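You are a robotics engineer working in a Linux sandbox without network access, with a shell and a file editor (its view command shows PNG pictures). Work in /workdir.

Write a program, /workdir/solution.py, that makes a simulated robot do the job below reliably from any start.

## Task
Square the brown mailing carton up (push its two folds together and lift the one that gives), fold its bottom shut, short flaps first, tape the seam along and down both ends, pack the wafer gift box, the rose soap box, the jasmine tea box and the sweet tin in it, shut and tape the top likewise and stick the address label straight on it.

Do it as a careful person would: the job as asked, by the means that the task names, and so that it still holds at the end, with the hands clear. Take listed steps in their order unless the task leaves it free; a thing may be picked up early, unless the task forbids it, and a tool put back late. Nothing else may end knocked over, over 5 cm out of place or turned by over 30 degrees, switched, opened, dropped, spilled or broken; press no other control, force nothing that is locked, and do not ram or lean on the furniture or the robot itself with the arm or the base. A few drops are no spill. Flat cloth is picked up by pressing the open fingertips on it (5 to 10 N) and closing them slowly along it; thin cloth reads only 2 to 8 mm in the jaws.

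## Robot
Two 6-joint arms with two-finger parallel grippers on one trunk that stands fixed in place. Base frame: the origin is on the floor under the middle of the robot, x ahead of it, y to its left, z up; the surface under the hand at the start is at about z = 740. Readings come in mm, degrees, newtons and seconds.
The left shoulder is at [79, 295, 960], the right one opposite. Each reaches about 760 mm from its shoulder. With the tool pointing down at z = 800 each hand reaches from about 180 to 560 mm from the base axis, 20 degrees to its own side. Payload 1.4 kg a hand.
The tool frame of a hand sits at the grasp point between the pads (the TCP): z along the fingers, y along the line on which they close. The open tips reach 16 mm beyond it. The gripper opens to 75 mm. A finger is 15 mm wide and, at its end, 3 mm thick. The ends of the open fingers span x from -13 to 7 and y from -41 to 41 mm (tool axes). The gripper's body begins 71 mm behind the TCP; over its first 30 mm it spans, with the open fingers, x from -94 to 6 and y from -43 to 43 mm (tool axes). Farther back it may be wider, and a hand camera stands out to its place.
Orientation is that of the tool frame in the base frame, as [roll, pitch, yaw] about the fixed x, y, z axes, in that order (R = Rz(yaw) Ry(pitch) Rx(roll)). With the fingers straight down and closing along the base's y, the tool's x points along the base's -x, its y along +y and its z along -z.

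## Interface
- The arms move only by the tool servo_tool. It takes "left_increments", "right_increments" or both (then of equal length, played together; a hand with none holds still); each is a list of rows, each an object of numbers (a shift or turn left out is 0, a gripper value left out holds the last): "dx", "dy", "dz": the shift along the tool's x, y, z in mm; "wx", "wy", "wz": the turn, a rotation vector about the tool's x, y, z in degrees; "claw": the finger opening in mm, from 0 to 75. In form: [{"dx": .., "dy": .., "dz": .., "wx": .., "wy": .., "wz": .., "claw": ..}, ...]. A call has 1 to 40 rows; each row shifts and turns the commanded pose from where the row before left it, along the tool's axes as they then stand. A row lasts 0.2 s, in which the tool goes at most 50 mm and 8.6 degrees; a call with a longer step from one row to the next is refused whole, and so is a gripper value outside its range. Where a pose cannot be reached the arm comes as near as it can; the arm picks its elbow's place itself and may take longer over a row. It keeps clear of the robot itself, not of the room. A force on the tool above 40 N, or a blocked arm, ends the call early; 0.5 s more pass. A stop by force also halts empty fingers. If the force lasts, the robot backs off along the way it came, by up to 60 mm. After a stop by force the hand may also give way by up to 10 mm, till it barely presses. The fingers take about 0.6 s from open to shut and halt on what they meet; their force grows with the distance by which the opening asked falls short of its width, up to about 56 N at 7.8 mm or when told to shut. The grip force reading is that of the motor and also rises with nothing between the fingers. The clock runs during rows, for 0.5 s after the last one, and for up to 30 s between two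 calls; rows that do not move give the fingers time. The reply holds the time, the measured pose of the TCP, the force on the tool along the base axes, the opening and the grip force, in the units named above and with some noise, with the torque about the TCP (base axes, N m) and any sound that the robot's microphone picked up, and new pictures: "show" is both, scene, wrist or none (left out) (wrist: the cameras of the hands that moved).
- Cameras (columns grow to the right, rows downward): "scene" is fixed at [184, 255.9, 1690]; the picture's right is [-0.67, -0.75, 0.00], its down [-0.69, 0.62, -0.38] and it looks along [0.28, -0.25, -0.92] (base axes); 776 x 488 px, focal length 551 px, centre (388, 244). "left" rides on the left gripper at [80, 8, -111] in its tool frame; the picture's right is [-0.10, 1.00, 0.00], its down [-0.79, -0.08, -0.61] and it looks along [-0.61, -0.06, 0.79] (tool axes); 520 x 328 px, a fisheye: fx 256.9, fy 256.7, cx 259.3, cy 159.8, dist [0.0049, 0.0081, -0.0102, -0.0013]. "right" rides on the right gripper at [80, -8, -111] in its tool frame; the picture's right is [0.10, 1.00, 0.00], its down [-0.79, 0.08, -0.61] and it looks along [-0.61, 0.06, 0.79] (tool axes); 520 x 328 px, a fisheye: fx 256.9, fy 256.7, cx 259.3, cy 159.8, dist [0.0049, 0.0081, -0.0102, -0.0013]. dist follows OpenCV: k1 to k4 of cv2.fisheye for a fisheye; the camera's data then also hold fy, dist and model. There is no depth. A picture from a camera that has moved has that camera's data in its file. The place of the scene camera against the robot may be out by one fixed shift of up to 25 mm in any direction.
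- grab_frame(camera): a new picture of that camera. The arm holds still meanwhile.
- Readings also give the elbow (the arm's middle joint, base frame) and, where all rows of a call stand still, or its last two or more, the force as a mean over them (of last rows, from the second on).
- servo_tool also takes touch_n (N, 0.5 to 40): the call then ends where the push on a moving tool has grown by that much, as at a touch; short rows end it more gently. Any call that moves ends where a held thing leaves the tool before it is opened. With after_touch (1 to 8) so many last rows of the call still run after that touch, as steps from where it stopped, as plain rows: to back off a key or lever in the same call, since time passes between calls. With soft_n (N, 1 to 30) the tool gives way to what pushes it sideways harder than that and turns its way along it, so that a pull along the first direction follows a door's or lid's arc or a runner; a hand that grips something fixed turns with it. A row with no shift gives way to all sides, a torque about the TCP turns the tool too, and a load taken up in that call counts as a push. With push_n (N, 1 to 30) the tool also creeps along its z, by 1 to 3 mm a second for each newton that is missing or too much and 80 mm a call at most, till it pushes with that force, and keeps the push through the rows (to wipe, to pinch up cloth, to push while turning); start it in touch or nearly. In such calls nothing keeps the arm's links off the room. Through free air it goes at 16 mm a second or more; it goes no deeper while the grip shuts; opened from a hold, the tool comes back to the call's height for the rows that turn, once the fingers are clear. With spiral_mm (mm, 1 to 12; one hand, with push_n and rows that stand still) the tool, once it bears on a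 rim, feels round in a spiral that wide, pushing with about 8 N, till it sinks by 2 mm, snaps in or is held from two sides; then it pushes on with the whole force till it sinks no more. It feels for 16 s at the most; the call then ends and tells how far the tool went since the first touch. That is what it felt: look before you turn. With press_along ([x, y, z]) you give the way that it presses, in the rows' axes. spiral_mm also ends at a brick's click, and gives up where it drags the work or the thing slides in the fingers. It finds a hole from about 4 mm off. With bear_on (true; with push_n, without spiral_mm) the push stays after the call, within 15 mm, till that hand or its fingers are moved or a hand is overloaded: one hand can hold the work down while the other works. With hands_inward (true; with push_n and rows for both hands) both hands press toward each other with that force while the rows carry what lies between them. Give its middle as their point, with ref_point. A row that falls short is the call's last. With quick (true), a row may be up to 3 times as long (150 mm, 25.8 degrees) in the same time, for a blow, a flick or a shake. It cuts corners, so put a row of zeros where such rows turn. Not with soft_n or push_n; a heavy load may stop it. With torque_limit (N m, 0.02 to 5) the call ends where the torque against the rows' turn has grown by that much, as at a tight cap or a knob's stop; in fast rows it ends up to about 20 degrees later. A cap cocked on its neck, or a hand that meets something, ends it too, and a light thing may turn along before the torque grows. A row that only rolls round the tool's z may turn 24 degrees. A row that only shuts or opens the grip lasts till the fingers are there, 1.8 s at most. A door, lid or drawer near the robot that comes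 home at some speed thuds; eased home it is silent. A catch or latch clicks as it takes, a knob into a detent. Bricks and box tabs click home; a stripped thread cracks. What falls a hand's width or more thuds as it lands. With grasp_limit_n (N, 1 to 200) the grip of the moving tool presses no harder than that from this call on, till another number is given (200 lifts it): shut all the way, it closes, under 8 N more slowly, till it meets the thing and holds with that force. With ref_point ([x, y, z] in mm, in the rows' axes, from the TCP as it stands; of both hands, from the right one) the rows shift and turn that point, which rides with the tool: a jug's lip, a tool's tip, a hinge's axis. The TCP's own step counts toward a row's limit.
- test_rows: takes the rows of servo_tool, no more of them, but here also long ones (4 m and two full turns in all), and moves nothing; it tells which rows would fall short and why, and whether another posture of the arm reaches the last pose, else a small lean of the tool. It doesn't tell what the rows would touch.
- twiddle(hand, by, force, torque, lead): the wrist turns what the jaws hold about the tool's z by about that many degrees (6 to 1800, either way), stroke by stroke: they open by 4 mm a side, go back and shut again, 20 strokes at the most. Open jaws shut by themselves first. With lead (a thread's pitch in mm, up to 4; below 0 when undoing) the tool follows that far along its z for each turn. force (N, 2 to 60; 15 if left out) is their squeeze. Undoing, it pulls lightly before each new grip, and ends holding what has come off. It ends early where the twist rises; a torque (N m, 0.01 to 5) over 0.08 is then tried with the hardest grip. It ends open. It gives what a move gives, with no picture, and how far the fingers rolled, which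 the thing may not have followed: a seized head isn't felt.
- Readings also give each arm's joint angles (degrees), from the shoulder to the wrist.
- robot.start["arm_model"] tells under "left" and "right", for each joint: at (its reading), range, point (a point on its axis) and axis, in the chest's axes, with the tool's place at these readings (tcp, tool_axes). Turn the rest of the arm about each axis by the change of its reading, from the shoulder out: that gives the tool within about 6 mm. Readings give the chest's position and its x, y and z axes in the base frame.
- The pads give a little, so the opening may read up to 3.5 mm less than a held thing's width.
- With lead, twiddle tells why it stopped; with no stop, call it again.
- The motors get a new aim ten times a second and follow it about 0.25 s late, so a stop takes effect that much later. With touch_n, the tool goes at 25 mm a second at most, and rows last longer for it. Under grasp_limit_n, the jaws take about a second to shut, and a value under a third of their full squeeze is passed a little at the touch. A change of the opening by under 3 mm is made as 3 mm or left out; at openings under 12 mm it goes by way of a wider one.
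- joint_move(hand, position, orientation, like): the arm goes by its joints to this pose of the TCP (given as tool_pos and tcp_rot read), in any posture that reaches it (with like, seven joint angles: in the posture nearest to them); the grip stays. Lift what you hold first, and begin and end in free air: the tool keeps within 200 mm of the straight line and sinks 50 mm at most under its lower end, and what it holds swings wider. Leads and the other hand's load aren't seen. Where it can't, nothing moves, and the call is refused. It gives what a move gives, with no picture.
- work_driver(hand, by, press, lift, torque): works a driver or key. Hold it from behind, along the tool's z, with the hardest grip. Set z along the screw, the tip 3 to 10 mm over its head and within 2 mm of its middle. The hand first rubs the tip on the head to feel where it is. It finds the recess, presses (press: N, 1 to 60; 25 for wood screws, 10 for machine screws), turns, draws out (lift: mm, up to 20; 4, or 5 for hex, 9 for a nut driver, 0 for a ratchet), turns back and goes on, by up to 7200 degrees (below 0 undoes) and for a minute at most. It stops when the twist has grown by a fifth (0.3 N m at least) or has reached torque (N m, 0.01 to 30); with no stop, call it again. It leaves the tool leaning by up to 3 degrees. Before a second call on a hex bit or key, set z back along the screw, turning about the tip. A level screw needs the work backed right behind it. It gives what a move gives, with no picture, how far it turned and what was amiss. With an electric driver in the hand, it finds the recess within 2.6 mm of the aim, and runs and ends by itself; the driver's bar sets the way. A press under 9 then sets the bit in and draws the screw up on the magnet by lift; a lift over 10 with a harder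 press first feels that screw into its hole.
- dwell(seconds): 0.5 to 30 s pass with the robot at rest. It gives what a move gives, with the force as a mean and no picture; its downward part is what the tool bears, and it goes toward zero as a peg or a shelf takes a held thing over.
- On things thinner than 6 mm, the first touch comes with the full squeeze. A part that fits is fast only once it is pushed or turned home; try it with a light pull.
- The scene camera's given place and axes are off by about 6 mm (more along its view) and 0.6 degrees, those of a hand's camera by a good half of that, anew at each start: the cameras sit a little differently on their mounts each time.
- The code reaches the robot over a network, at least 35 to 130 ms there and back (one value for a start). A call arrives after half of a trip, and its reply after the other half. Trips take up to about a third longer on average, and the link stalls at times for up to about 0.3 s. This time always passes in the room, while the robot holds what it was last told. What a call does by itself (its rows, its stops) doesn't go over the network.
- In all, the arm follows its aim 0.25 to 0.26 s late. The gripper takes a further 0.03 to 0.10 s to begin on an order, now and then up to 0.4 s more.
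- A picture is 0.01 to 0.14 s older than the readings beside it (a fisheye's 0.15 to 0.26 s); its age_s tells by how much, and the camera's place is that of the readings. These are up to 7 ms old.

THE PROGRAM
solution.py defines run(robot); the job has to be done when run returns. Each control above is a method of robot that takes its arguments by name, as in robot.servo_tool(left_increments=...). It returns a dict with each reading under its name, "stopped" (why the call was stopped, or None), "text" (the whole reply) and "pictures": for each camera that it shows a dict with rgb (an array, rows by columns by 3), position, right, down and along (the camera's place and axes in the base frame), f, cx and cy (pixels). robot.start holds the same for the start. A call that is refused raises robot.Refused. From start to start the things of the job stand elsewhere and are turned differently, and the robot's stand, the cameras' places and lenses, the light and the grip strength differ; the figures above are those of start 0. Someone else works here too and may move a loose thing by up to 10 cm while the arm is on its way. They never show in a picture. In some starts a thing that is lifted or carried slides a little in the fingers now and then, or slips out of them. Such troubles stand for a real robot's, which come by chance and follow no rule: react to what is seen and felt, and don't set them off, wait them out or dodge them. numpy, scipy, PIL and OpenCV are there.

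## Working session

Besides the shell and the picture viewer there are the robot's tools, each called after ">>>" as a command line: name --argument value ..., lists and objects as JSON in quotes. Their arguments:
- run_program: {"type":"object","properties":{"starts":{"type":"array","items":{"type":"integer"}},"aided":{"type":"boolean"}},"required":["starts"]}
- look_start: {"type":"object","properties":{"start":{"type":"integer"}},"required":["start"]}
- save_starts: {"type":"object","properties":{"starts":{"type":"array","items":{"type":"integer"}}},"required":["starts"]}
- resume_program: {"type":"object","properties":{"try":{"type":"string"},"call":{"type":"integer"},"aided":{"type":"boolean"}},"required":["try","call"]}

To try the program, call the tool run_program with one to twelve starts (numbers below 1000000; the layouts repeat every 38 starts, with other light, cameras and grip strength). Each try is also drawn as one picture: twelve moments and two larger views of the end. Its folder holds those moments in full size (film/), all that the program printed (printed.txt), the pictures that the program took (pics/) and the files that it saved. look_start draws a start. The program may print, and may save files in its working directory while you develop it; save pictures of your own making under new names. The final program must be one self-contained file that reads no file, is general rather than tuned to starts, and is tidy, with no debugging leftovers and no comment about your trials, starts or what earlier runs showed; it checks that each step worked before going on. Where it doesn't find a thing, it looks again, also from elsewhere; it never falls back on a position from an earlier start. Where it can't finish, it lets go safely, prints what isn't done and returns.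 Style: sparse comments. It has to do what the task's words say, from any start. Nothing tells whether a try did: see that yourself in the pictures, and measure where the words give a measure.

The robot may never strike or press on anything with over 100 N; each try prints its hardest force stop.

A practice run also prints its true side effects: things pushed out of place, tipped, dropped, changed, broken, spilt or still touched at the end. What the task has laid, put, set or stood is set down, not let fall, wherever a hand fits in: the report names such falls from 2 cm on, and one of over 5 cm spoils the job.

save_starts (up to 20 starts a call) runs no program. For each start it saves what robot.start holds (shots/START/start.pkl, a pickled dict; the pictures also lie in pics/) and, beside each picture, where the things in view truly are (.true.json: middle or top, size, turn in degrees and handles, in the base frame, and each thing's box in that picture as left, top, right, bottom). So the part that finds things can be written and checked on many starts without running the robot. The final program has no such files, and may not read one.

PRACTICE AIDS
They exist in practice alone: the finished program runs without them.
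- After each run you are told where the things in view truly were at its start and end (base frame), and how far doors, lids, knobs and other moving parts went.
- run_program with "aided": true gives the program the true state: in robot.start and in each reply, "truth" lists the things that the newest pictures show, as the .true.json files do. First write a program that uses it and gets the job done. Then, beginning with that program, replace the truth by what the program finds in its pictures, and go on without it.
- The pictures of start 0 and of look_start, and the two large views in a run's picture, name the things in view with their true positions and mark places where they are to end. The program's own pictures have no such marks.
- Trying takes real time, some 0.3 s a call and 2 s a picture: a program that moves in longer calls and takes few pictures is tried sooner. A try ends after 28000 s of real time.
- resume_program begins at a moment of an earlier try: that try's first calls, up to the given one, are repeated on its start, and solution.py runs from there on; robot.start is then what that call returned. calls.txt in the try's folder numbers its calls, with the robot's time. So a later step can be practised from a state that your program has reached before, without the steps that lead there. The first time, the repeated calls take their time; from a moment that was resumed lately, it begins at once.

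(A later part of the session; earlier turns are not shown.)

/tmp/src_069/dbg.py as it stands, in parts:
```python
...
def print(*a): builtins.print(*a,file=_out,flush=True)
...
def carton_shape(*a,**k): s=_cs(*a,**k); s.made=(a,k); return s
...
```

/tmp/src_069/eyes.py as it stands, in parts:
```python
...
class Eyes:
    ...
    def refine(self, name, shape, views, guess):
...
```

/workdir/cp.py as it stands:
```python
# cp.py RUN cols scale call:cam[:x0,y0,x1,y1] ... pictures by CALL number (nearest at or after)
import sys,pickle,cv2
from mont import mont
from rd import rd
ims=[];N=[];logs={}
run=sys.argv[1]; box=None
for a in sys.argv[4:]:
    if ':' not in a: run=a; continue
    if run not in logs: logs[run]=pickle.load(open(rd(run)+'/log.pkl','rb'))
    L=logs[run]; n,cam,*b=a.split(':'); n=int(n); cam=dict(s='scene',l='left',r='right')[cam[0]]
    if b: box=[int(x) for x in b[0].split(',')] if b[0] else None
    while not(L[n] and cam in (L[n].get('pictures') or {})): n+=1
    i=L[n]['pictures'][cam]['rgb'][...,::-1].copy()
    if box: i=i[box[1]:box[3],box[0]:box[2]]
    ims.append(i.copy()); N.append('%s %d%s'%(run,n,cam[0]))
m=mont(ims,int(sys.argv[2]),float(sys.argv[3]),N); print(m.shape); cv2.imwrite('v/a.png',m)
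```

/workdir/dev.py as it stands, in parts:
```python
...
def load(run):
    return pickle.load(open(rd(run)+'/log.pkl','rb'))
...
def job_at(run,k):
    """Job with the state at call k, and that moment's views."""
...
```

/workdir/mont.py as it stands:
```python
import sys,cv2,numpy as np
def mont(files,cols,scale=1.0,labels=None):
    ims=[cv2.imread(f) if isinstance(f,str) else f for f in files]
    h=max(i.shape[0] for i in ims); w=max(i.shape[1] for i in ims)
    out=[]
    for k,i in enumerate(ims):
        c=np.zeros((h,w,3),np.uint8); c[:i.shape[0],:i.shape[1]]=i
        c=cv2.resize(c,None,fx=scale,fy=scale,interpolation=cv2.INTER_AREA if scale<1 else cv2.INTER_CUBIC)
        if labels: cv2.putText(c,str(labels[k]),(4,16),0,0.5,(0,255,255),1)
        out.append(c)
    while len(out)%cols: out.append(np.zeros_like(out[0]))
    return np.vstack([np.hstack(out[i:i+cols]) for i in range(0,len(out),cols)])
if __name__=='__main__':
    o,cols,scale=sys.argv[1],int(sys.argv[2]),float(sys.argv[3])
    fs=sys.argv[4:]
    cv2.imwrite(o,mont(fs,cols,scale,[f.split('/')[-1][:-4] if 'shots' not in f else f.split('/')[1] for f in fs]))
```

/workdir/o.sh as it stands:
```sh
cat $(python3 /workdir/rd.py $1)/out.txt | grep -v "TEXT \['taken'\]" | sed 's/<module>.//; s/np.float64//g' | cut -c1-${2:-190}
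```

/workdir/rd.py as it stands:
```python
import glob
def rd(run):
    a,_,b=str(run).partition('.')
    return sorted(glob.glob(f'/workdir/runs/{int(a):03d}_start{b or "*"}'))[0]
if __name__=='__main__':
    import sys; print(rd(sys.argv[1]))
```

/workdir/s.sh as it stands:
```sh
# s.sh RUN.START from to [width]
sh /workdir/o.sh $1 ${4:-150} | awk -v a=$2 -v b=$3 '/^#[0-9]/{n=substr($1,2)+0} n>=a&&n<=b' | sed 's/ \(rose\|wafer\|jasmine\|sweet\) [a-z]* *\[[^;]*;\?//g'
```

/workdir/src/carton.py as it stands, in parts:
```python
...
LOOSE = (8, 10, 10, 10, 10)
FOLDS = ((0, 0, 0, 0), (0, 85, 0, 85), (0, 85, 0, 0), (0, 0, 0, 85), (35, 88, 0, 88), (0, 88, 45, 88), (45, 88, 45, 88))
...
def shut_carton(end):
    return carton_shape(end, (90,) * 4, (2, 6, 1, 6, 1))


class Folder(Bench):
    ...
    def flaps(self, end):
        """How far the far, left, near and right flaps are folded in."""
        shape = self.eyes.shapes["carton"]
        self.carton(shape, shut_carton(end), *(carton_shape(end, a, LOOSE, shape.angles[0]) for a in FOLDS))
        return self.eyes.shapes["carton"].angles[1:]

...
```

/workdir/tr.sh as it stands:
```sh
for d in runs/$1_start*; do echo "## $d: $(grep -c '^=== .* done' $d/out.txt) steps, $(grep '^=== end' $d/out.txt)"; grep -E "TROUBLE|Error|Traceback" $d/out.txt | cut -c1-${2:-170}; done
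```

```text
truly, parts that move: brown mailing carton back wall turns from 90 (shut) to 0 (open) degrees: 178 at the start, 45 to 178 on the way, 90.7 at the end; brown mailing carton back bottom flap turns from 90 (shut) to 0 (open) degrees: 0 at the start, 0 to 0 on the way, -0 at the end; brown mailing carton left wall turns from 90 (shut) to 0 (open) degrees: 2 at the start, 2 to 135 on the way, 89.3 at the end; brown mailing carton back top flap turns from 90 (shut) to 0 (open) degrees: 0 at the start, 0 to 0 on the way, -0 at the end; brown mailing carton front bottom flap turns from 90 (shut) to 0 (open) degrees: 0 at the start, 0 to 0.3 on the way, 0.3 at the end; brown mailing carton left bottom flap turns from 90 (shut) to 0 (open) degrees: 0 at the start, 0 to 0 on the way, -0 at the end; brown mailing carton front top flap turns from 90 (shut) to 0 (open) degrees: 0 at the start, 0 to 0 on the way, 0 at the end; brown mailing carton left top flap turns from 90 (shut) to 0 (open) degrees: 0 at the start, 0 to 3.5 on the way, 1.2 at the end

start 25: the program ran to its end; ended at 1116 s after 649 calls; force stops 0; side effects: none; picture: runs/071_start25/film.png
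truly, at the start (base frame, mm): brown mailing carton middle [431.0, -120.0, 742.0], turned -123.0 degrees; wafer gift box middle [598.0, 23.0, 757.0], turned -15.0 degrees; brown mailing carton inside top [394.0, -95.0, 818.0], turned -123.0 degrees; rose soap box middle [592.0, -191.0, 755.0], turned 45.0 degrees; jasmine tea box middle [683.0, -58.0, 759.0], turned 56.0 degrees; sweet tin middle [504.0, -378.0, 757.0], turned -121.0 degrees; address label middle [432.0, 147.0, 815.0], turned -87.0 degrees; brown mailing carton back wall middle [349.0, -245.0, 751.0], turned to 178.0 degrees (shut 90.0, open 0.0); brown mailing carton back bottom flap middle [275.0, -197.0, 751.0], turned to 0.0 degrees (shut 90.0, open 0.0); brown mailing carton right bottom flap middle [262.0, -224.0, 744.0], turned to -0.0 degrees (shut 90.0, open 0.0); brown mailing carton back top flap middle [424.0, -294.0, 751.0], turned to 0.0 degrees (shut 90.0, open 0.0); brown mailing carton front bottom flap middle [357.0, -71.0, 742.0], turned to 0.0 degrees (shut 90.0, open 0.0); brown mailing carton left wall middle [447.0, -94.0, 748.0], turned to 2.0 degrees (shut 90.0, open 0.0); brown mailing carton left bottom flap middle [376.0, -48.0, 748.0], turned to 0.0 degrees (shut 90.0, open 0.0); brown mailing carton front top flap middle [506.0, -168.0, 742.0], turned to 0.0 degrees (shut 90.0, open 0.0); brown mailing carton left top flap middle [519.0, -141.0, 748.0], turned to 0.0 degrees (shut 90.0, open 0.0)
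truly, at the end (base frame, mm): brown mailing carton middle [343.0, -128.0, 792.0], turned 118.0 degrees; address label middle [386.0, -101.0, 845.0], turned -152.0 degrees; red tape gun middle [269.0, -523.0, 769.0], turned -17.0 degrees; brown mailing carton left top flap middle [442.0, -151.0, 839.0], turned to 90.0 degrees (shut 90.0, open 0.0); brown mailing carton left wall middle [460.0, -185.0, 792.0], turned to 88.8 degrees (shut 90.0, open 0.0); brown mailing carton front top flap middle [377.0, -110.0, 843.0], turned to 90.3 degrees (shut 90.0, open 0.0); label feeder middle [458.0, 149.0, 777.0], turned -87.0 degrees; brown mailing carton back top flap middle [444.0, -71.0, 843.0], turned to 90.2 degrees (shut 90.0, open 0.0); brown mailing carton right top flap middle [379.0, -29.0, 839.0], turned to 90.0 degrees (shut 90.0, open 0.0); carton leaflet middle [713.0, -353.0, 873.0], turned -120.0 degrees
truly, parts that move: brown mailing carton back wall turns from 90 (shut) to 0 (open) degrees: 178 at the start, 45 to 178 on the way, 91.2 at the end; brown mailing carton back bottom flap turns from 90 (shut) to 0 (open) degrees: 0 at the start, -19.6 to 90.3 on the way, 90 at the end; brown mailing carton right bottom flap turns from 90 (shut) to 0 (open) degrees: -0 at the start, -0 to 146.4 on the way, 89.7 at the end; brown mailing carton back top flap turns from 90 (shut) to 0 (open) degrees: 0 at the start, -17.3 to 90.3 on the way, 90.2 at the end; brown mailing carton front bottom flap turns from 90 (shut) to 0 (open) degrees: 0 at the start, 0 to 90.3 on the way, 90 at the end; brown mailing carton left wall turns from 90 (shut) to 0 (open) degrees: 2 at the start, 2 to 135 on the way, 88.8 at the end; brown mailing carton left bottom flap turns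 from 90 (shut) to 0 (open) degrees: 0 at the start, 0 to 143.7 on the way, 89.8 at the end; brown mailing carton front top flap turns from 90 (shut) to 0 (open) degrees: 0 at the start, 0 to 90.3 on the way, 90.3 at the end

start 7: the program ran to its end; ended at 627 s after 370 calls; force stops 0; side effects: none; picture: runs/071_start7/film.png
truly, at the start (base frame, mm): wafer gift box middle [737.0, 199.0, 757.0], turned -147.0 degrees; brown mailing carton inside top [350.0, -40.0, 818.0], turned -98.0 degrees; rose soap box middle [740.0, 75.0, 755.0], turned 64.0 degrees; jasmine tea box middle [661.0, 4.0, 759.0], turned -11.0 degrees; sweet tin middle [584.0, -119.0, 757.0], turned -170.0 degrees; address label middle [375.0, 191.0, 815.0], turned -119.0 degrees; brown mailing carton back bottom flap middle [285.0, -182.0, 751.0], turned to 0.0 degrees (shut 90.0, open 0.0); brown mailing carton back wall middle [372.0, -195.0, 751.0], turned to 178.0 degrees (shut 90.0, open 0.0); brown mailing carton front bottom flap middle [306.0, -34.0, 742.0], turned to 0.0 degrees (shut 90.0, open 0.0); brown mailing carton left bottom flap middle [314.0, -4.0, 748.0], turned to 0.0 degrees (shut 90.0, open 0.0); brown mailing carton left wall middle [398.0, -16.0, 748.0], turned to 2.0 degrees (shut 90.0, open 0.0); brown mailing carton back top flap middle [460.0, -207.0, 751.0], turned to 0.0 degrees (shut 90.0, open 0.0); brown mailing carton front top flap middle [482.0, -59.0, 742.0], turned to 0.0 degrees (shut 90.0, open 0.0); brown mailing carton left top flap middle [482.0, -29.0, 748.0], turned to 0.0 degrees (shut 90.0, open 0.0); label feeder middle [398.0, 178.0, 777.0], turned -119.0 degrees; red tape gun middle [395.0, -455.0, 769.0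], turned -5.0 degrees
truly, at the end (base frame, mm): brown mailing carton middle [347.0, -117.0, 792.0], turned 119.0 degrees; wafer gift box middle [421.0, -22.0, 764.0], turned 120.0 degrees; brown mailing carton inside top [414.0, -80.0, 748.0], turned 119.0 degrees; rose soap box middle [740.0, 75.0, 755.0], turned 64.0 degrees; jasmine tea box middle [661.0, 4.0, 759.0], turned -11.0 degrees; sweet tin middle [581.0, -207.0, 757.0], turned -170.0 degrees; address label middle [375.0, 191.0, 815.0], turned -119.0 degrees; red tape gun middle [435.0, -449.0, 769.0], turned 41.0 degrees; brown mailing carton left top flap middle [465.0, -171.0, 877.0], turned to 1.4 degrees (shut 90.0, open 0.0); brown mailing carton front top flap middle [347.0, -117.0, 881.0], turned to 1.2 degrees (shut 90.0, open 0.0); label feeder middle [398.0, 178.0, 777.0], turned -119.0 degrees; brown mailing carton left wall middle [465.0, -171.0, 792.0], turned to 88.7 degrees (shut 90.0, open 0.0); brown mailing carton left bottom flap middle [446.0, -139.0, 746.0], turned to 90.0 degrees (shut 90.0, open 0.0); brown mailing carton front bottom flap middle [380.0, -99.0, 742.0], turned to 90.2 degrees (shut 90.0, open 0.0); brown mailing carton right top flap middle [361.0, 15.0, 877.0], turned to -0.0 degrees (shut 90.0, open 0.0); brown mailing carton back top flap middle [481.0, -38.0, 881.0], turned to -3.5 degrees (shut 90.0, open 0.0)
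truly, parts that move: brown mailing carton back bottom flap turns from 90 (shut) to 0 (open) degrees: 0 at the start, -19.7 to 90.3 on the way, 90.3 at the end; brown mailing carton back wall turns from 90 (shut) to 0 (open) degrees: 178 at the start, 45 to 178 on the way, 91.3 at the end; brown mailing carton front bottom flap turns from 90 (shut) to 0 (open) degrees: 0 at the start, 0 to 90.3 on the way, 90.2 at the end; brown mailing carton left bottom flap turns from 90 (shut) to 0 (open) degrees: 0 at the start, -0.7 to 143.8 on the way, 90 at the end; brown mailing carton left wall turns from 90 (shut) to 0 (open) degrees: 2 at the start, 2 to 135 on the way, 88.7 at the end; brown mailing carton back top flap turns from 90 (shut) to 0 (open) degrees: 0 at the start, -18.1 to 1.3 on the way, -3.5 at the end; brown mailing carton front top flap turns from 90 (shut) to 0 (open) degrees: 0 at the start, 0 to 6.5 on the way, 1.2 at the end; brown mailing carton left top flap turns from 90 (shut) to 0 (open) degrees: 0 at the start, 0 to 6.2 on the way, 1.4 at the end

start 12: the program ran to its end; ended at 1358 s after 807 calls; force stops 0; side effects: none; picture: runs/071_start12/film.png
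truly, at the start (base frame, mm): brown mailing carton middle [493.0, -142.0, 742.0], turned -112.0 degrees; wafer gift box middle [704.0, 218.0, 757.0], turned -153.0 degrees; brown mailing carton inside top [451.0, -125.0, 818.0], turned -112.0 degrees; rose soap box middle [712.0, -156.0, 755.0], turned -164.0 degrees; jasmine tea box middle [675.0, 2.0, 759.0], turned -38.0 degrees; sweet tin middle [678.0, -277.0, 757.0], turned 11.0 degrees; address label middle [495.0, 143.0, 815.0], turned -118.0 degrees; brown mailing carton back bottom flap middle [353.0, -247.0, 751.0], turned to 0.0 degrees (shut 90.0, open 0.0); brown mailing carton right bottom flap middle [346.0, -276.0, 744.0], turned to -0.0 degrees (shut 90.0, open 0.0); brown mailing carton back wall middle [436.0, -281.0, 751.0], turned to 178.0 degrees (shut 90.0, open 0.0); brown mailing carton front bottom flap middle [410.0, -108.0, 742.0], turned to 0.0 degrees (shut 90.0, open 0.0); brown mailing carton left bottom flap middle [425.0, -82.0, 748.0], turned to 0.0 degrees (shut 90.0, open 0.0); brown mailing carton back top flap middle [518.0, -315.0, 751.0], turned to 0.0 degrees (shut 90.0, open 0.0); brown mailing carton left wall middle [504.0, -114.0, 748.0], turned to 2.0 degrees (shut 90.0, open 0.0); brown mailing carton front top flap middle [575.0, -176.0, 742.0], turned to 0.0 degrees (shut 90.0, open 0.0); brown mailing carton left top flap middle [583.0, -147.0, 748.0], turned to 0.0 degrees (shut 90.0, open 0.0)
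truly, at the end (base frame, mm): brown mailing carton middle [376.0, -127.0, 792.0], turned 118.0 degrees; address label middle [418.0, -101.0, 845.0], turned -153.0 degrees; red tape gun middle [518.0, -493.0, 769.0], turned -15.0 degrees; brown mailing carton left top flap middle [474.0, -151.0, 839.0], turned to 90.0 degrees (shut 90.0, open 0.0); brown mailing carton left wall middle [493.0, -184.0, 792.0], turned to 88.9 degrees (shut 90.0, open 0.0); brown mailing carton front top flap middle [409.0, -109.0, 843.0], turned to 90.3 degrees (shut 90.0, open 0.0); label feeder middle [518.0, 131.0, 777.0], turned -118.0 degrees; brown mailing carton back top flap middle [477.0, -71.0, 843.0], turned to 90.2 degrees (shut 90.0, open 0.0); brown mailing carton right top flap middle [412.0, -29.0, 839.0], turned to 90.0 degrees (shut 90.0, open 0.0)
truly, parts that move: brown mailing carton back bottom flap turns from 90 (shut) to 0 (open) degrees: 0 at the start, -16.7 to 90.3 on the way, 90 at the end; brown mailing carton right bottom flap turns from 90 (shut) to 0 (open) degrees: -0 at the start, -0 to 145.4 on the way, 89.7 at the end; brown mailing carton back wall turns from 90 (shut) to 0 (open) degrees: 178 at the start, 45 to 178 on the way, 91.1 at the end; brown mailing carton front bottom flap turns from 90 (shut) to 0 (open) degrees: 0 at the start, 0 to 90.3 on the way, 90 at the end; brown mailing carton left bottom flap turns from 90 (shut) to 0 (open) degrees: 0 at the start, -0.2 to 143 on the way, 89.7 at the end; brown mailing carton back top flap turns from 90 (shut) to 0 (open) degrees: 0 at the start, -19.1 to 90.3 on the way, 90.2 at the end; brown mailing carton left wall turns from 90 (shut) to 0 (open) degrees: 2 at the start, 2 to 135 on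 the way, 88.9 at the end; brown mailing carton front top flap turns from 90 (shut) to 0 (open) degrees: 0 at the start, 0 to 90.3 on the way, 90.3 at the end

start 16: the program ran to its end; ended at 1198 s after 716 calls; force stops 0; side effects: none; picture: runs/071_start16/film.png
truly, at the start (base frame, mm): brown mailing carton middle [399.0, -41.0, 742.0], turned -84.0 degrees; wafer gift box middle [482.0, 168.0, 757.0], turned -56.0 degrees; brown mailing carton inside top [355.0, -46.0, 818.0], turned -84.0 degrees; rose soap box middle [600.0, -61.0, 755.0], turned 13.0 degrees; jasmine tea box middle [589.0, 115.0, 759.0], turned 99.0 degrees; sweet tin middle [617.0, -152.0, 757.0], turned -59.0 degrees; address label middle [284.0, 263.0, 815.0], turned -92.0 degrees; label feeder middle [310.0, 262.0, 777.0], turned -92.0 degrees; brown mailing carton back bottom flap middle [327.0, -200.0, 751.0], turned to 0.0 degrees (shut 90.0, open 0.0); brown mailing carton left wall middle [396.0, -11.0, 748.0], turned to 2.0 degrees (shut 90.0, open 0.0); brown mailing carton front bottom flap middle [311.0, -51.0, 742.0], turned to 0.0 degrees (shut 90.0, open 0.0); brown mailing carton back wall middle [416.0, -190.0, 751.0], turned to 178.0 degrees (shut 90.0, open 0.0); brown mailing carton left bottom flap middle [311.0, -21.0, 748.0], turned to 0.0 degrees (shut 90.0, open 0.0); brown mailing carton left top flap middle [480.0, -2.0, 748.0], turned to 0.0 degrees (shut 90.0, open 0.0); brown mailing carton front top flap middle [487.0, -31.0, 742.0], turned to 0.0 degrees (shut 90.0, open 0.0); brown mailing carton back top flap middle [504.0, -180.0, 751.0], turned to 0.0 degrees (shut 90.0, open 0.0)
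truly, at the end (base frame, mm): brown mailing carton middle [338.0, -86.0, 792.0], turned 116.0 degrees; address label middle [382.0, -60.0, 845.0], turned -154.0 degrees; label feeder middle [310.0, 262.0, 777.0], turned -92.0 degrees; red tape gun middle [481.0, -423.0, 769.0], turned 12.0 degrees; brown mailing carton left top flap middle [436.0, -112.0, 839.0], turned to 90.0 degrees (shut 90.0, open 0.0); brown mailing carton left wall middle [453.0, -146.0, 792.0], turned to 88.8 degrees (shut 90.0, open 0.0); brown mailing carton front top flap middle [372.0, -69.0, 843.0], turned to 90.3 degrees (shut 90.0, open 0.0); brown mailing carton right wall middle [359.0, 46.0, 792.0], turned to 88.8 degrees (shut 90.0, open 0.0); yellow t-shirt middle [554.0, 679.0, 762.0], its own corners (two of the hem, then the upper outer ends) [[505.0, 654.0, 743.0], [558.0, 685.0, 742.0], [589.0, 619.0, 741.0], [505.0, 792.0, 741.0]], the middle of its top edge [598.0, 716.0, 742.0], 22% lying open; brown mailing carton front bottom flap middle [372.0, -69.0, 742.0], turned to 90.0 degrees (shut 90.0, open 0.0); brown mailing carton right top flap middle [376.0, 12.0, 839.0], turned to 90.0 degrees (shut 90.0, open 0.0); brown mailing carton back top flap middle [440.0, -32.0, 843.0], turned to 90.2 degrees (shut 90.0, open 0.0)
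truly, parts that move: brown mailing carton back bottom flap turns from 90 (shut) to 0 (open) degrees: 0 at the start, -19.8 to 90.3 on the way, 90.1 at the end; brown mailing carton left wall turns from 90 (shut) to 0 (open) degrees: 2 at the start, 2 to 135 on the way, 88.8 at the end; brown mailing carton front bottom flap turns from 90 (shut) to 0 (open) degrees: 0 at the start, -0.3 to 90.3 on the way, 90 at the end; brown mailing carton back wall turns from 90 (shut) to 0 (open) degrees: 178 at the start, 45 to 178 on the way, 91.2 at the end; brown mailing carton left bottom flap turns from 90 (shut) to 0 (open) degrees: 0 at the start, 0 to 144.6 on the way, 89.8 at the end; brown mailing carton left top flap turns from 90 (shut) to 0 (open) degrees: 0 at the start, 0 to 134.3 on the way, 90 at the end; brown mailing carton front top flap turns from 90 (shut) to 0 (open) degrees: 0 at the start, 0 to 90.3 on the way, 90.3 at the end; brown mailing carton back top flap turns from 90 (shut) to 0 (open) degrees: 0 at the start, -16.4 to 90.3 on the way, 90.2 at the end

start 33: the program ran to its end; ended at 583 s after 310 calls; force stops 0; side effects: none; picture: runs/071_start33/film.png
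truly, at the start (base frame, mm): brown mailing carton middle [503.0, -38.0, 742.0], turned -100.0 degrees; wafer gift box middle [750.0, 189.0, 757.0], turned 110.0 degrees; brown mailing carton inside top [459.0, -30.0, 818.0], turned -100.0 degrees; rose soap box middle [678.0, -165.0, 755.0], turned 23.0 degrees; jasmine tea box middle [728.0, -65.0, 759.0], turned -146.0 degrees; sweet tin middle [681.0, -258.0, 757.0], turned 57.0 degrees; address label middle [476.0, 225.0, 815.0], turned -100.0 degrees; red tape gun middle [449.0, -446.0, 769.0], turned 0.0 degrees; label feeder middle [502.0, 221.0, 777.0], turned -100.0 degrees; brown mailing carton right bottom flap middle [389.0, -201.0, 744.0], turned to -0.0 degrees (shut 90.0, open 0.0); brown mailing carton right wall middle [473.0, -216.0, 744.0], turned to 2.0 degrees (shut 90.0, open 0.0); brown mailing carton back bottom flap middle [391.0, -171.0, 751.0], turned to 0.0 degrees (shut 90.0, open 0.0); brown mailing carton back wall middle [478.0, -186.0, 751.0], turned to 178.0 degrees (shut 90.0, open 0.0)
truly, at the end (base frame, mm): brown mailing carton middle [504.0, -33.0, 866.0], turned 105.0 degrees; wafer gift box middle [750.0, 189.0, 757.0], turned 110.0 degrees; brown mailing carton inside top [430.0, -52.0, 911.0], turned 105.0 degrees; rose soap box middle [678.0, -165.0, 755.0], turned 23.0 degrees; jasmine tea box middle [728.0, -65.0, 759.0], turned -146.0 degrees; sweet tin middle [722.0, -258.0, 757.0], turned 44.0 degrees; address label middle [476.0, 225.0, 815.0], turned -100.0 degrees; brown mailing carton left wall middle [457.0, -154.0, 866.0], turned to 88.2 degrees (shut 90.0, open 0.0); label feeder middle [502.0, 221.0, 777.0], turned -100.0 degrees; brown mailing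 carton left bottom flap middle [448.0, -116.0, 913.0], turned to 90.0 degrees (shut 90.0, open 0.0); brown mailing carton left top flap middle [457.0, -154.0, 782.0], turned to 0.0 degrees (shut 90.0, open 0.0); brown mailing carton back wall middle [355.0, -68.0, 866.0], turned to 91.8 degrees (shut 90.0, open 0.0); brown mailing carton back bottom flap middle [392.0, -58.0, 917.0], turned to 90.3 degrees (shut 90.0, open 0.0); brown mailing carton right wall middle [402.0, 53.0, 866.0], turned to 88.2 degrees (shut 90.0, open 0.0); brown mailing carton back top flap middle [355.0, -68.0, 778.0], turned to 0.3 degrees (shut 90.0, open 0.0); brown mailing carton right bottom flap middle [411.0, 16.0, 913.0], turned to 90.2 degrees (shut 90.0, open 0.0)
truly, parts that move: brown mailing carton right bottom flap turns from 90 (shut) to 0 (open) degrees: -0 at the start, -0 to 146.1 on the way, 90.2 at the end; brown mailing carton right wall turns from 90 (shut) to 0 (open) degrees: 2 at the start, 2 to 135 on the way, 88.2 at the end; brown mailing carton back bottom flap turns from 90 (shut) to 0 (open) degrees: 0 at the start, -19.3 to 90.3 on the way, 90.3 at the end; brown mailing carton back wall turns from 90 (shut) to 0 (open) degrees: 178 at the start, 45 to 178 on the way, 91.8 at the end; brown mailing carton front bottom flap turns from 90 (shut) to 0 (open) degrees: 0 at the start, 0 to 90.4 on the way, 90.3 at the end; brown mailing carton left bottom flap turns from 90 (shut) to 0 (open) degrees: 0 at the start, 0 to 143.3 on the way, 90 at the end; brown mailing carton left wall turns from 90 (shut) to 0 (open) degrees: 2 at the start, 2 to 135 on the way, 88.2 at the end; brown mailing carton back top flap turns from 90 (shut) to 0 (open) degrees: 0 at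 the start, 0 to 4.8 on the way, 0.3 at the end

start 24: the program ran to its end; ended at 812 s after 446 calls; force stops 0; side effects: none; picture: runs/071_start24/film.png
truly, at the start (base frame, mm): brown mailing carton middle [431.0, -58.0, 742.0], turned -80.0 degrees; wafer gift box middle [622.0, 361.0, 757.0], turned 139.0 degrees; brown mailing carton inside top [387.0, -66.0, 818.0], turned -80.0 degrees; rose soap box middle [607.0, -6.0, 755.0], turned -51.0 degrees; jasmine tea box middle [347.0, 155.0, 759.0], turned 176.0 degrees; sweet tin middle [642.0, -119.0, 757.0], turned -24.0 degrees; address label middle [283.0, 281.0, 815.0], turned -88.0 degrees; brown mailing carton left bottom flap middle [342.0, -43.0, 748.0], turned to 0.0 degrees (shut 90.0, open 0.0); brown mailing carton front bottom flap middle [343.0, -73.0, 742.0], turned to 0.0 degrees (shut 90.0, open 0.0); label feeder middle [309.0, 282.0, 777.0], turned -88.0 degrees; brown mailing carton back bottom flap middle [369.0, -221.0, 751.0], turned to 0.0 degrees (shut 90.0, open 0.0); brown mailing carton left wall middle [426.0, -28.0, 748.0], turned to 2.0 degrees (shut 90.0, open 0.0); brown mailing carton back wall middle [457.0, -206.0, 751.0], turned to 178.0 degrees (shut 90.0, open 0.0); brown mailing carton left top flap middle [509.0, -14.0, 748.0], turned to 0.0 degrees (shut 90.0, open 0.0); brown mailing carton front top flap middle [518.0, -42.0, 742.0], turned to 0.0 degrees (shut 90.0, open 0.0); brown mailing carton back top flap middle [544.0, -190.0, 751.0], turned to 0.0 degrees (shut 90.0, open 0.0)
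truly, at the end (base frame, mm): brown mailing carton middle [475.0, -3.0, 792.0], turned -60.0 degrees; wafer gift box middle [400.0, -104.0, 764.0], turned -60.0 degrees; brown mailing carton inside top [409.0, -41.0, 748.0], turned -60.0 degrees; rose soap box middle [347.0, -7.0, 762.0], turned 119.0 degrees; jasmine tea box middle [347.0, 155.0, 759.0], turned 176.0 degrees; sweet tin middle [642.0, -119.0, 757.0], turned -24.0 degrees; address label middle [283.0, 281.0, 815.0], turned -88.0 degrees; brown mailing carton left top flap middle [357.0, 49.0, 877.0], turned to 1.2 degrees (shut 90.0, open 0.0); brown mailing carton left wall middle [356.0, 50.0, 792.0], turned to 88.7 degrees (shut 90.0, open 0.0); label feeder middle [309.0, 282.0, 777.0], turned -88.0 degrees; brown mailing carton left bottom flap middle [376.0, 17.0, 746.0], turned to 89.9 degrees (shut 90.0, open 0.0); brown mailing carton front top flap middle [475.0, -4.0, 881.0], turned to 1.2 degrees (shut 90.0, open 0.0); brown mailing carton front bottom flap middle [442.0, -22.0, 742.0], turned to 90.2 degrees (shut 90.0, open 0.0); brown mailing carton back top flap middle [343.0, -83.0, 881.0], turned to -0.8 degrees (shut 90.0, open 0.0); brown mailing carton back wall middle [343.0, -82.0, 792.0], turned to 91.3 degrees (shut 90.0, open 0.0); brown mailing carton back bottom flap middle [377.0, -63.0, 742.0], turned to 90.2 degrees (shut 90.0, open 0.0)
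truly, parts that move: brown mailing carton left bottom flap turns from 90 (shut) to 0 (open) degrees: 0 at the start, 0 to 144.6 on the way, 89.9 at the end; brown mailing carton front bottom flap turns from 90 (shut) to 0 (open) degrees: 0 at the start, 0 to 90.3 on the way, 90.2 at the end; brown mailing carton back bottom flap turns from 90 (shut) to 0 (open) degrees: 0 at the start, -19.2 to 90.3 on the way, 90.2 at the end; brown mailing carton left wall turns from 90 (shut) to 0 (open) degrees: 2 at the start, 2 to 135 on the way, 88.7 at the end; brown mailing carton back wall turns from 90 (shut) to 0 (open) degrees: 178 at the start, 45 to 178 on the way, 91.3 at the end; brown mailing carton left top flap turns from 90 (shut) to 0 (open) degrees: 0 at the start, 0 to 2.4 on the way, 1.2 at the end; brown mailing carton front top flap turns from 90 (shut) to 0 (open) degrees: 0 at the start, 0 to 4.6 on the way, 1.2 at the end; brown mailing carton back top flap turns from 90 (shut) to 0 (open) degrees: 0 at the start, -16.4 to 0.7 on the way, -0.8 at the end
```

```bash
cd /workdir && sh tr.sh 071 150
```

```text
## runs/071_start12: 16 steps, === end at call 807
=== TROUBLE in pack: the jasmine tea box cannot be brought to its place [bring] at call 493
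## runs/071_start16: 16 steps, === end at call 716
=== TROUBLE in seal: the flap is not in the fingers [fold_long] at call 562
=== TROUBLE in seal: the flap is not in the fingers [fold_long] at call 574
## runs/071_start2: 16 steps, === end at call 789
=== TROUBLE in pack: the jasmine tea box slipped out of the fingers [travel] at call 381
=== TROUBLE in seal: the flap is not in the fingers [fold_long] at call 637
=== TROUBLE in seal: the flap is not in the fingers [fold_long] at call 649
=== TROUBLE in seal: the flap is not in the fingers [fold_long] at call 661
## runs/071_start20: 3 steps, === end at call 145
=== TROUBLE in stand_up: a pose was out of reach [] at call 79
=== TROUBLE in stand_up: a pose was out of reach [] at call 90
=== TROUBLE in stand_up: a pose was out of reach [] at call 101
=== TROUBLE in stand_up: a pose was out of reach [] at call 112
=== TROUBLE in stand_up: a pose was out of reach [] at call 123
=== TROUBLE in stand_up: a pose was out of reach [] at call 134
=== TROUBLE in stand_up: a pose was out of reach [] at call 145
## runs/071_start22: 16 steps, === end at call 696
## runs/071_start24: 10 steps, === end at call 446
TROUBLE: too many rounds
## runs/071_start25: 16 steps, === end at call 649
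## runs/071_start3: 4 steps, === end at call 290
=== TROUBLE in seal: a pose was out of reach [tack/take_gun/pick] at call 168
=== TROUBLE in seal: the flap is not in the fingers [fold_long] at call 212
=== TROUBLE in seal: the flap is not in the fingers [fold_long] at call 240
=== TROUBLE in seal: no room or reach to fold the short flaps [fold_short/choose/choose] at call 251 (no readings)
=== TROUBLE in seal: no room or reach to fold the short flaps [fold_short/choose/choose] at call 258 (no readings)
=== TROUBLE in seal: the flap is not in the fingers [fold_long] at call 272
=== TROUBLE in seal: the flap is not in the fingers [fold_long] at call 290
## runs/071_start33: 4 steps, === end at call 310 (no readings)
=== TROUBLE in seal: the gun slipped out of the fingers [tack/take_gun/pick] at call 132
=== TROUBLE in seal: the gun slipped out of the fingers [tape/put/travel] at call 240
=== TROUBLE in seal: no room or reach to move the gun [bring/plan_shift] at call 248 (no readings)
=== TROUBLE in seal: no room or reach to move the gun [bring/plan_shift] at call 255 (no readings)
=== TROUBLE in seal: the gun is not to be seen [bring/look] at call 277 (no readings)
=== TROUBLE in seal: the gun is not to be seen [bring/look] at call 301 (no readings)
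=== TROUBLE in seal: no room or reach to move the gun [bring/plan_shift] at call 310 (no readings)
## runs/071_start34: 16 steps, === end at call 646
## runs/071_start37: 16 steps, === end at call 631
=== TROUBLE in seal: a pose was out of reach [tape/put/grip] at call 156
=== TROUBLE in seal: a pose was out of reach [tape/put/grip] at call 213
## runs/071_start7: 8 steps, === end at call 370 (no readings)
=== TROUBLE in pack: no room or reach to move the rose soap box [bring/plan_shift] at call 328 (no readings)
=== TROUBLE in pack: no room or reach to move the rose soap box [bring/plan_shift] at call 335 (no readings)
=== TROUBLE in pack: no room or reach to move the rose soap box [bring/plan_shift] at call 342 (no readings)
=== TROUBLE in pack: no room or reach to move the rose soap box [bring/plan_shift] at call 349 (no readings)
=== TROUBLE in pack: no room or reach to move the rose soap box [bring/plan_shift] at call 356 (no readings)
=== TROUBLE in pack: no room or reach to move the rose soap box [bring/plan_shift] at call 363 (no readings)
=== TROUBLE in pack: no room or reach to move the rose soap box [bring/plan_shift] at call 370 (no readings)
```

```bash
cd /workdir
for s in 20 3 37; do sh o.sh 71.$s 200 | grep -B2 "TEXT.*out of reach" | grep -v "^      gun" | head -4; done; sh s.sh 71.20 74 80 150 | grep -v "^    T" | tail -9;  sh s.sh 71.16 558 563 150 | grep -v "^   [wrjsgf]" | tail -8; sh s.sh 71.2 633 638 150 | grep -v "^   [wrjsgf]"| tail -8
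```

```text
#78 stand_up/travel l t 145.2 [ 194 -259  970] e [-1  1  4] F [ 0.  -0.6  1.7] op 60.0
#79 steps/stand_up l t 146.5 [ 193 -260  926] e [-39   3  18] F [ 0.3 -1.3  0.3] op 60.0
  TEXT ['left hand out of reach, approached as far as the arm can: row 4 (row 4: the arm would meet the other arm; short by 8.0 mm and 0.0 degrees)']
--
   gun [(64, 0.61, 29, 0), (64, 0.61, 29, 0), (26, 0.38, 16, 0)] [  68 -529] -22 []
#168 take_gun/pick r t 313.8 [  17 -532  842] e [ 4 -2 30] F [ 0.  -0.7  0.2] op 55.9
  TEXT ["right hand out of reach, approached as far as the arm can: row 1 (row 1: the arm would meet the robot's body; short by 12.0 mm and 0.0 degrees)"]
--
#155 tape/put r t 297.5 [ 533 -411  781] e [ 9 -9 18] F [-0.3 -0.3  1.4] op 21.8
#156 put/grip r t 299.3 [ 533 -412  783] e [10 -9 20] F [ 0.2  0.2 -0.3] op 55.9
  TEXT ["right hand out of reach, approached as far as the arm can: row 1 (row 1: the arm can't take that pose from this posture; short by 0.0 mm and 4.0 degrees)"]
--
#74 park/travel r t 139.6 [ 297 -423  975] e [-3 -3 -5] F [ 0.2 -0.9 -0.9] op 74.8
   carton [(660, 0.86, 143, 0)] [ 343 -269] -4 [0 0 0 0 0]
   chose stand the carton up 7.9 (0 45 58 left) (18, 0.0s)
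#78 stand_up/travel l t 145.2 [ 194 -259  970] e [-1  1  4] F [ 0.  -0.6  1.7] op 60.0
#79 steps/stand_up l t 146.5 [ 193 -260  926] e [-39   3  18] F [ 0.3 -1.3  0.3] op 60.0
  TEXT ['left hand out of reach, approached as far as the arm can: row 4 (row 4: the arm would meet the other arm; short by 8.0 mm and 0.0 degrees)']
=== TROUBLE in stand_up: a pose was out of reach [] at call 79
#80 steps/let_go r t 147.3 [ 297 -423  975] e [-2 -3 -3] F [ 0.   0.3 -0.8] op 74.8
#560 fold_long/travel l t 950.4 [357 102 884] e [-1  3 -5] F [ 1.9 -0.1 -1.8] op 35.9
#561 seal/fold_long l t 951.8 [389  66 875] e [-1  4 -3] F [-0.8 -0.1  1.6] op 35.9
#562 fold_long/grip l t 952.7 [388  66 874] e [-2  3 -3] F [0.2 0.3 1.1] op 0.0
=== TROUBLE in seal: the flap is not in the fingers [fold_long] at call 562
#563 steps/let_go r t 953.5 [ 294 -416  972] e [-5  4 -3] F [ 0.7 -1.4  0.6] op 74.8
#635 fold_long/travel l t 1111.9 [375  94 895] e [-6  0  6] F [1.3 0.8 1.3] op 35.0
#636 seal/fold_long l t 1113.3 [400  54 887] e [-8  0 10] F [-2.6  1.   2.5] op 35.0
#637 fold_long/grip l t 1114.3 [399  52 885] e [-9 -2  8] F [-0.1  0.4  1. ] op 0.0
=== TROUBLE in seal: the flap is not in the fingers [fold_long] at call 637
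#638 steps/let_go r t 1115.1 [ 294 -421  982] e [-4  2  0] F [-1.7  0.9 -1.3] op 74.8
```

```bash
cd /workdir && export OMP_NUM_THREADS=1; for r in "71.16 545 590" "71.2 618 680"; do sh s.sh $r 150 | grep -E "^   carton|chose fold|^===|fold_long/grip|btf=.*ftf" | sed 's/ [a-z]*bf=[0-9]*//g; s/ [a-z]w=[0-9]*//g; s/; .*//' | uniq | cut -c1-100 | tail -19; done; python3 cp.py 71.16 2 1.3 557:scene:300,150,560,400 569:scene:300,150,560,400
```

```text
    T btf=90 ftf=90 ltf=90 rtf=90
   carton [(881, 0.85, 141, 8), (804, 0.88, 149, 0), (804, 0.88, 149, 1)] [404 -39] 20 [ 0 61 84 50 
   carton [(826, 0.84, 141, 0)] [404 -39] 20 [ 0 67 84 65 79]
   chose fold the long flaps 9.2 (66 0) (1, 0.0s)
#562 fold_long/grip l t 952.7 [388  66 874] e [-2  3 -3] F [0.2 0.3 1.1] op 0.0
=== TROUBLE in seal: the flap is not in the fingers [fold_long] at call 562
=== 12 seal ['top'] round at call 568
    T btf=90 ftf=90 ltf=90 rtf=90
   carton [(866, 0.88, 141, 0), (869, 0.86, 141, 8), (821, 0.88, 149, 1)] [404 -39] 20 [ 1 69 84 76 
   carton [(864, 0.88, 141, 0)] [404 -39] 20 [ 1 72 84 76 81]
   chose fold the long flaps 9.2 (66 0) (1, 0.0s)
#574 fold_long/grip l t 970.5 [391  67 873] e [ 0  5 -4] F [-0.4  0.7 -0.4] op 0.0
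=== TROUBLE in seal: the flap is not in the fingers [fold_long] at call 574
=== 12 seal ['top'] round at call 580
    T btf=90 ftf=90 ltf=90 rtf=90
   carton [(843, 0.89, 141, 0), (870, 0.86, 141, 8), (816, 0.89, 149, 1)] [404 -39] 20 [ 1 76 84 77 
   carton [(857, 0.9, 141, 0)] [404 -39] 20 [ 1 84 84 76 81]
    T btf=90 ftf=90 ltf=90
   carton [(828, 0.88, 142, 0)] [401 -50] 114 [ 1 85 81 85 80]
   carton [(884, 0.83, 145, 8), (862, 0.84, 144, 0), (801, 0.86, 154, 1)] [409 -48] 13 [ 1 59 83 59 
   carton [(886, 0.84, 145, 0)] [409 -48] 13 [ 1 59 80 74 77]
   chose fold the long flaps 13.5 (66 0) (1, 0.0s)
#649 fold_long/grip l t 1132.9 [398  55 887] e [-10   0   9] F [-0.7  0.8  0.9] op 0.0
=== TROUBLE in seal: the flap is not in the fingers [fold_long] at call 649
=== 12 seal ['top'] round at call 655
    T btf=90 ftf=90 ltf=90 rtf=90
   carton [(864, 0.85, 145, 0), (799, 0.87, 155, 1), (869, 0.83, 145, 8)] [409 -48] 13 [ 1 59 81 85 
   carton [(862, 0.85, 145, 0)] [409 -48] 13 [ 1 59 81 87 75]
   chose fold the long flaps 13.6 (66 0) (1, 0.0s)
#661 fold_long/grip l t 1151.7 [401  57 888] e [-8  2 11] F [-0.8  0.3  1.1] op 0.0
=== TROUBLE in seal: the flap is not in the fingers [fold_long] at call 661
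=== 12 seal ['top'] round at call 667
    T btf=90 ftf=90 ltf=90 rtf=90
   carton [(836, 0.91, 155, 1), (881, 0.85, 145, 8), (862, 0.86, 145, 0)] [409 -48] 13 [ 1 87 89 87 
=== 12 seal ['top'] done at call 670 (no readings)
   carton [(834, 0.91, 155, 0)] [409 -48] 13 [ 1 87 89 87 89]
    T btf=90 ftf=90 ltf=90 rtf=90
   carton [(781, 0.86, 151, 0)] [411 -52] 27 [ 0 86 89 86 89]
(325, 676, 3)
```

```bash
cd /workdir && sed -n '/def locate/,/^    def [a-k,m-z]/p' src/eyes.py | head -60; sed -n '/^def fit/,/^def [a-eg-z]/p' src/cam.py | head -50
```

```text
    def locate(self, name, views, guess=None):
        """Tries the guess first, then its surroundings; with no guess, the whole table. Of shapes in doubt, the best wins."""
        shapes = self.doubts.get(name) or [self.shapes[name]]
        tries = [] if guess is None else [self.refine(name, shape, views, guess) for shape in shapes]
        if not any(t["share"] > 0.7 for t in tries):
            for shape in shapes:
                for T in self.candidates(name, shape, views, *((placed(550, 0, 0), 720) if guess is None else (guess, 140))):
                    tries.append(self.refine(name, shape, views, T))
                    if tries[-1]["share"] > 0.7:
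                        break
        found = max(tries, key=lambda t: t["share"] ** 2 * t["count"])
        print('  ',name,[(t['count'],round(float(t['share']),2),int(t['colour']),shapes.index(t['shape'])) for t in sorted(tries,key=lambda t:-t["share"]**2*t["count"])[:3]],np.int_(found['T'][:2,3]),int(heading(found['T'])),np.int_(found['angles']))
        if found["share"] < 0.42:
            return None
        self.places[name], self.shapes[name], self.doubts[name] = found["T"], found["shape"], None
        self.shapes[name].angles = found["angles"]
        return found

    def learn_mounts(self, readings):
        parts, poses = finger_shape()
        for hand in HANDS:
            views = [View(r["pictures"][hand]) for r in readings]
            given = inv(read_pose(readings[0], hand)) @ views[0].T
            for view in views:
                view.T = given
            x = fit(views, parts, lambda x: poses, (0, 0, 0), (4, 4, 4), cameras=lambda x: [given @ pose(x)] * len(views))[0]
            self.askew[hand] = pose(x)

    def learn_colours(self, views):
        """Balances each camera so that the flat carton has the same brown in all of them."""
        points = apply(self.places["flat carton"], list(product(range(-100, 101, 20), range(-230, 81, 20), [10])))
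        for camera in self.gain:
            seen = np.vstack([sample(v.rgb, v.project(points))[v.evidence("card", points) > 0.3]
                              for v in views if v.camera == camera])
            if len(seen) > 10:
                gain = self.gain[camera] * vec(0.72, 0.564, 0.396) / np.median(seen, 0)
                self.gain[camera] = np.clip(gain / gain.mean(), 0.85, 1.15) * np.clip(gain.mean(), 0.8, 1.8)

    def learn_flaws(self, views, reaches):
        """Fits the joints' zero errors, the cameras' errors and the things' places to all the views at once.
        The tool is known to be read well where it stood at the start."""
        names, askew, places = list(self.places), dict(self.askew), dict(self.places)
        flaws = self.arms.flaws
        home = {h: solve(h, read_pose(self.robot.start, h))[0] for h in HANDS}

        def cameras(x):
            self.askew["scene"] = pose(x[:3], turned(x[3:6]))
            for hand, v in zip(HANDS, x[6:36].reshape(2, 15)):
                self.askew[hand] = pose(askew[hand][:3, 3], turned(v[:3]))
                flaws[hand] = pose((0, 0, 0), turned(v[3:6])), v[9:]
                miss = (self.arms.truly(hand, home[hand]) - chain(hand, home[hand])[0])[:3, 3]
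                flaws[hand] = shifted(flaws[hand][0], v[6:9] - miss), v[9:]
            return [self.camera_pose(view) for view in views]

        def place(x):
            for name, v in zip(names, x[36:].reshape(-1, 3)):
                self.places[name] = places[name] @ pose((v[0], v[1], 0), rz(v[2]))
            return np.vstack([self.places[n] @ self.shapes[n].arrange(self.shapes[n].angles) for n in names])

        usual = [0, 0, 0, 0, -0.7, 0, 2, 0, 1, 0, 0.5, 0, 0, 0, 0]
def fit(views, parts, place, start, leeway, reaches=(14, 8, 5, 3, 2), cameras=None, others=()):
    """Varies the numbers that place the parts, and perhaps the cameras, till the edges lie on those in the pictures.
    Gives the numbers, the count of edge points that agree, and their share of those that should show."""
    start, leeway = vec(*start), vec(*leeway)
    u = np.zeros(len(start))
    cameras = cameras or (lambda x: [v.T for v in views])

    def errors(u):
        x = start + u * leeway
        poses = place(x)
        return np.concatenate([edge_errors(e, inv(T) @ poses) for e, T in zip(edges, cameras(x))])

    for reach in reaches:
        poses = place(start + u * leeway)
        edges, expected = zip(*[find_edges(v, parts, poses, reach, others) for v in views])
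        u = least_squares(lambda u: np.r_[softened(errors(u), 0.2 + reach / 4), 2 * u], u, max_nfev=4).x
        for v, T in zip(views, cameras(start + u * leeway)):
            v.T = T
    agree = int((np.abs(errors(u)) < max(1.3, reaches[-1] / 2)).sum())
    fit.last = edges, errors(u)
    return start + u * leeway, agree, agree / max(sum(expected), 1)
```

View /workdir/v/a.png

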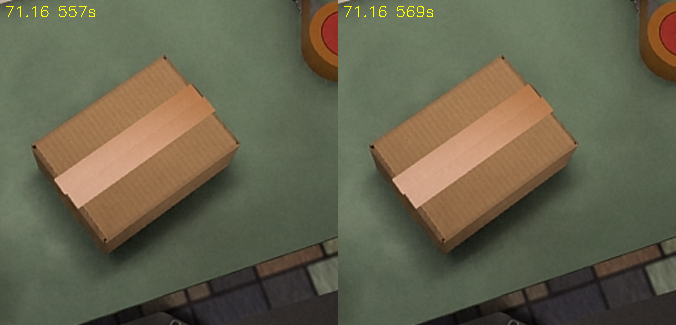

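```bash
cd /workdir && export OMP_NUM_THREADS=1; cat > /tmp/e.py <<'E'
import re,glob
# all flaps() looks that had a shut model among the best three
for d in sorted(glob.glob('runs/0[67][0-9]_start*')):
    if int(d[5:8])<63: continue
    L=open(d+'/out.txt').read().split('\n'); o=[]
    for l in L:
        m=re.match(r'   carton \[(.*)\] \[',l)
        if m:
            T=eval('['+m.group(1).split(']')[0]+']')
            if len(T)==3 and any(t[3]==1 for t in T) and len({t[3] for t in T})==3:
                s=[t for t in T if t[3]==1][0]; p=[t for t in T if t[3]>=6]
                o.append('%.2f%s'%(s[1],'/%.2f%s'%(p[0][1],'*'*(T[0][3]>=6)) if p else ''))
    if o: print(d[5:],*o)
from dev import *
for r,k in(('68.3',275),('64.14',211),('71.33',140),('71.3',176),('68.3',160),('68.3',210)):
    L=load(r); k=next(i for i in range(k-3,k+30) if L[i].get('pictures') and 't' not in L[i]); j,V=job_at(r,k+2); out=[]
    for sh in(shut_carton('bottom'),carton_shape('bottom',FOLDS[-1],LOOSE)):
        t=j.eyes.refine('carton',sh,list(V.values()),j.eyes.places['carton']); out.append((t['count'],round(t['share'],2),np.int_(t['angles']).tolist()))
    print(r,k,len(V),out)
E
python3 - < /tmp/e.py | cut -c1-150
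```

```text
063_start10 0.84/0.69 0.87/0.72 0.40 0.91/0.77 0.87/0.77
063_start11 0.90/0.70 0.92/0.72 0.41 0.86/0.78 0.88/0.82
063_start13 0.82/0.70 0.85 0.45 0.85/0.80 0.87/0.84
063_start2 0.82/0.68 0.82/0.72 0.83/0.70 0.83/0.67 0.82/0.68
063_start27 0.79/0.81* 0.87/0.65 0.87/0.67 0.33 0.83/0.83* 0.85/0.83*
063_start4 0.23/0.29*
063_start9 0.79/0.70 0.75/0.68 0.37 0.81/0.79 0.87/0.76
064_start15 0.86/0.70 0.86/0.70 0.32 0.91/0.81 0.87/0.76
064_start16 0.87/0.68 0.87/0.73 0.30
064_start2 0.83/0.72 0.86/0.72 0.28 0.87/0.82 0.86/0.82
064_start27 0.84/0.63 0.88/0.69 0.33 0.86/0.82 0.88/0.81
064_start4 0.89/0.79 0.93/0.82 0.31 0.86/0.75 0.88/0.81
064_start7 0.85/0.72 0.83/0.71 0.41
068_start12 0.84/0.69 0.81/0.69 0.82/0.70 0.82/0.72 0.82/0.72 0.85/0.72 0.37
068_start14 0.84/0.72 0.90/0.72 0.39 0.85/0.77 0.87/0.79
068_start16 0.82/0.70 0.88/0.76 0.36
068_start2 0.83/0.68 0.91/0.77 0.37 0.84/0.79 0.84/0.78
068_start22 0.79/0.68 0.83/0.74 0.34 0.86/0.74 0.87/0.81
068_start25 0.82/0.68 0.88/0.79 0.30
068_start3 0.61/0.75*
068_start33 0.85/0.76 0.80/0.65 0.29
068_start34 0.89/0.76 0.87/0.76
068_start7 0.88/0.74 0.85/0.73 0.29
068_start8 0.87/0.69 0.89/0.76 0.45 0.86/0.79 0.89/0.81
071_start12 0.85/0.72 0.86/0.73 0.39 0.83/0.81 0.87/0.80
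071_start16 0.86/0.69 0.88/0.71 0.38 0.88/0.85* 0.88/0.86 0.89/0.86 0.87/0.85
071_start2 0.87/0.70 0.89/0.81 0.33 0.84/0.79 0.86/0.83* 0.86/0.83* 0.87/0.83 0.91/0.85
071_start22 0.77/0.69 0.83/0.72 0.31 0.83/0.76 0.86/0.76
071_start24 0.91/0.73 0.90/0.78 0.40
071_start25 0.80/0.64 0.85/0.67 0.31 0.87/0.77 0.84/0.73
071_start3 0.50/0.49* 0.49
071_start33 0.77/0.67 0.88/0.78 0.88/0.77 0.87/0.78 0.89/0.77 0.89/0.77
071_start34 0.87/0.75 0.90/0.80 0.41 0.85/0.78 0.85/0.80
071_start37 0.85/0.68 0.89/0.72 0.39 0.84/0.77 0.87/0.78
071_start7 0.83/0.73 0.82/0.73 0.36
68.3 276 3 [(480, np.float32(0.58), [0, 90, 89, 93, 90]), (754, np.float32(0.76), [1, 52, 87, 51, 86])]
64.14 212 3 [(567, np.float32(0.7), [-3, 91, 89, 91, 89]), (838, np.float32(0.88), [-2, 37, 87, 52, 89])]
71.33 141 3 [(606, np.float32(0.7), [-1, 92, 89, 89, 89]), (921, np.float32(0.84), [-1, 51, 86, 51, 85])]
71.3 178 3 [(129, np.float64(0.21), [0, 89, 90, 89, 90]), (156, np.float64(0.24), [-4, 41, 88, 48, 80])]
68.3 161 3 [(491, np.float32(0.6), [0, 90, 89, 91, 89]), (737, np.float32(0.73), [1, 52, 86, 51, 87])]
68.3 211 3 [(171, np.float64(0.24), [0, 89, 89, 90, 90]), (193, np.float32(0.27), [-4, 39, 86, 41, 85])]
```

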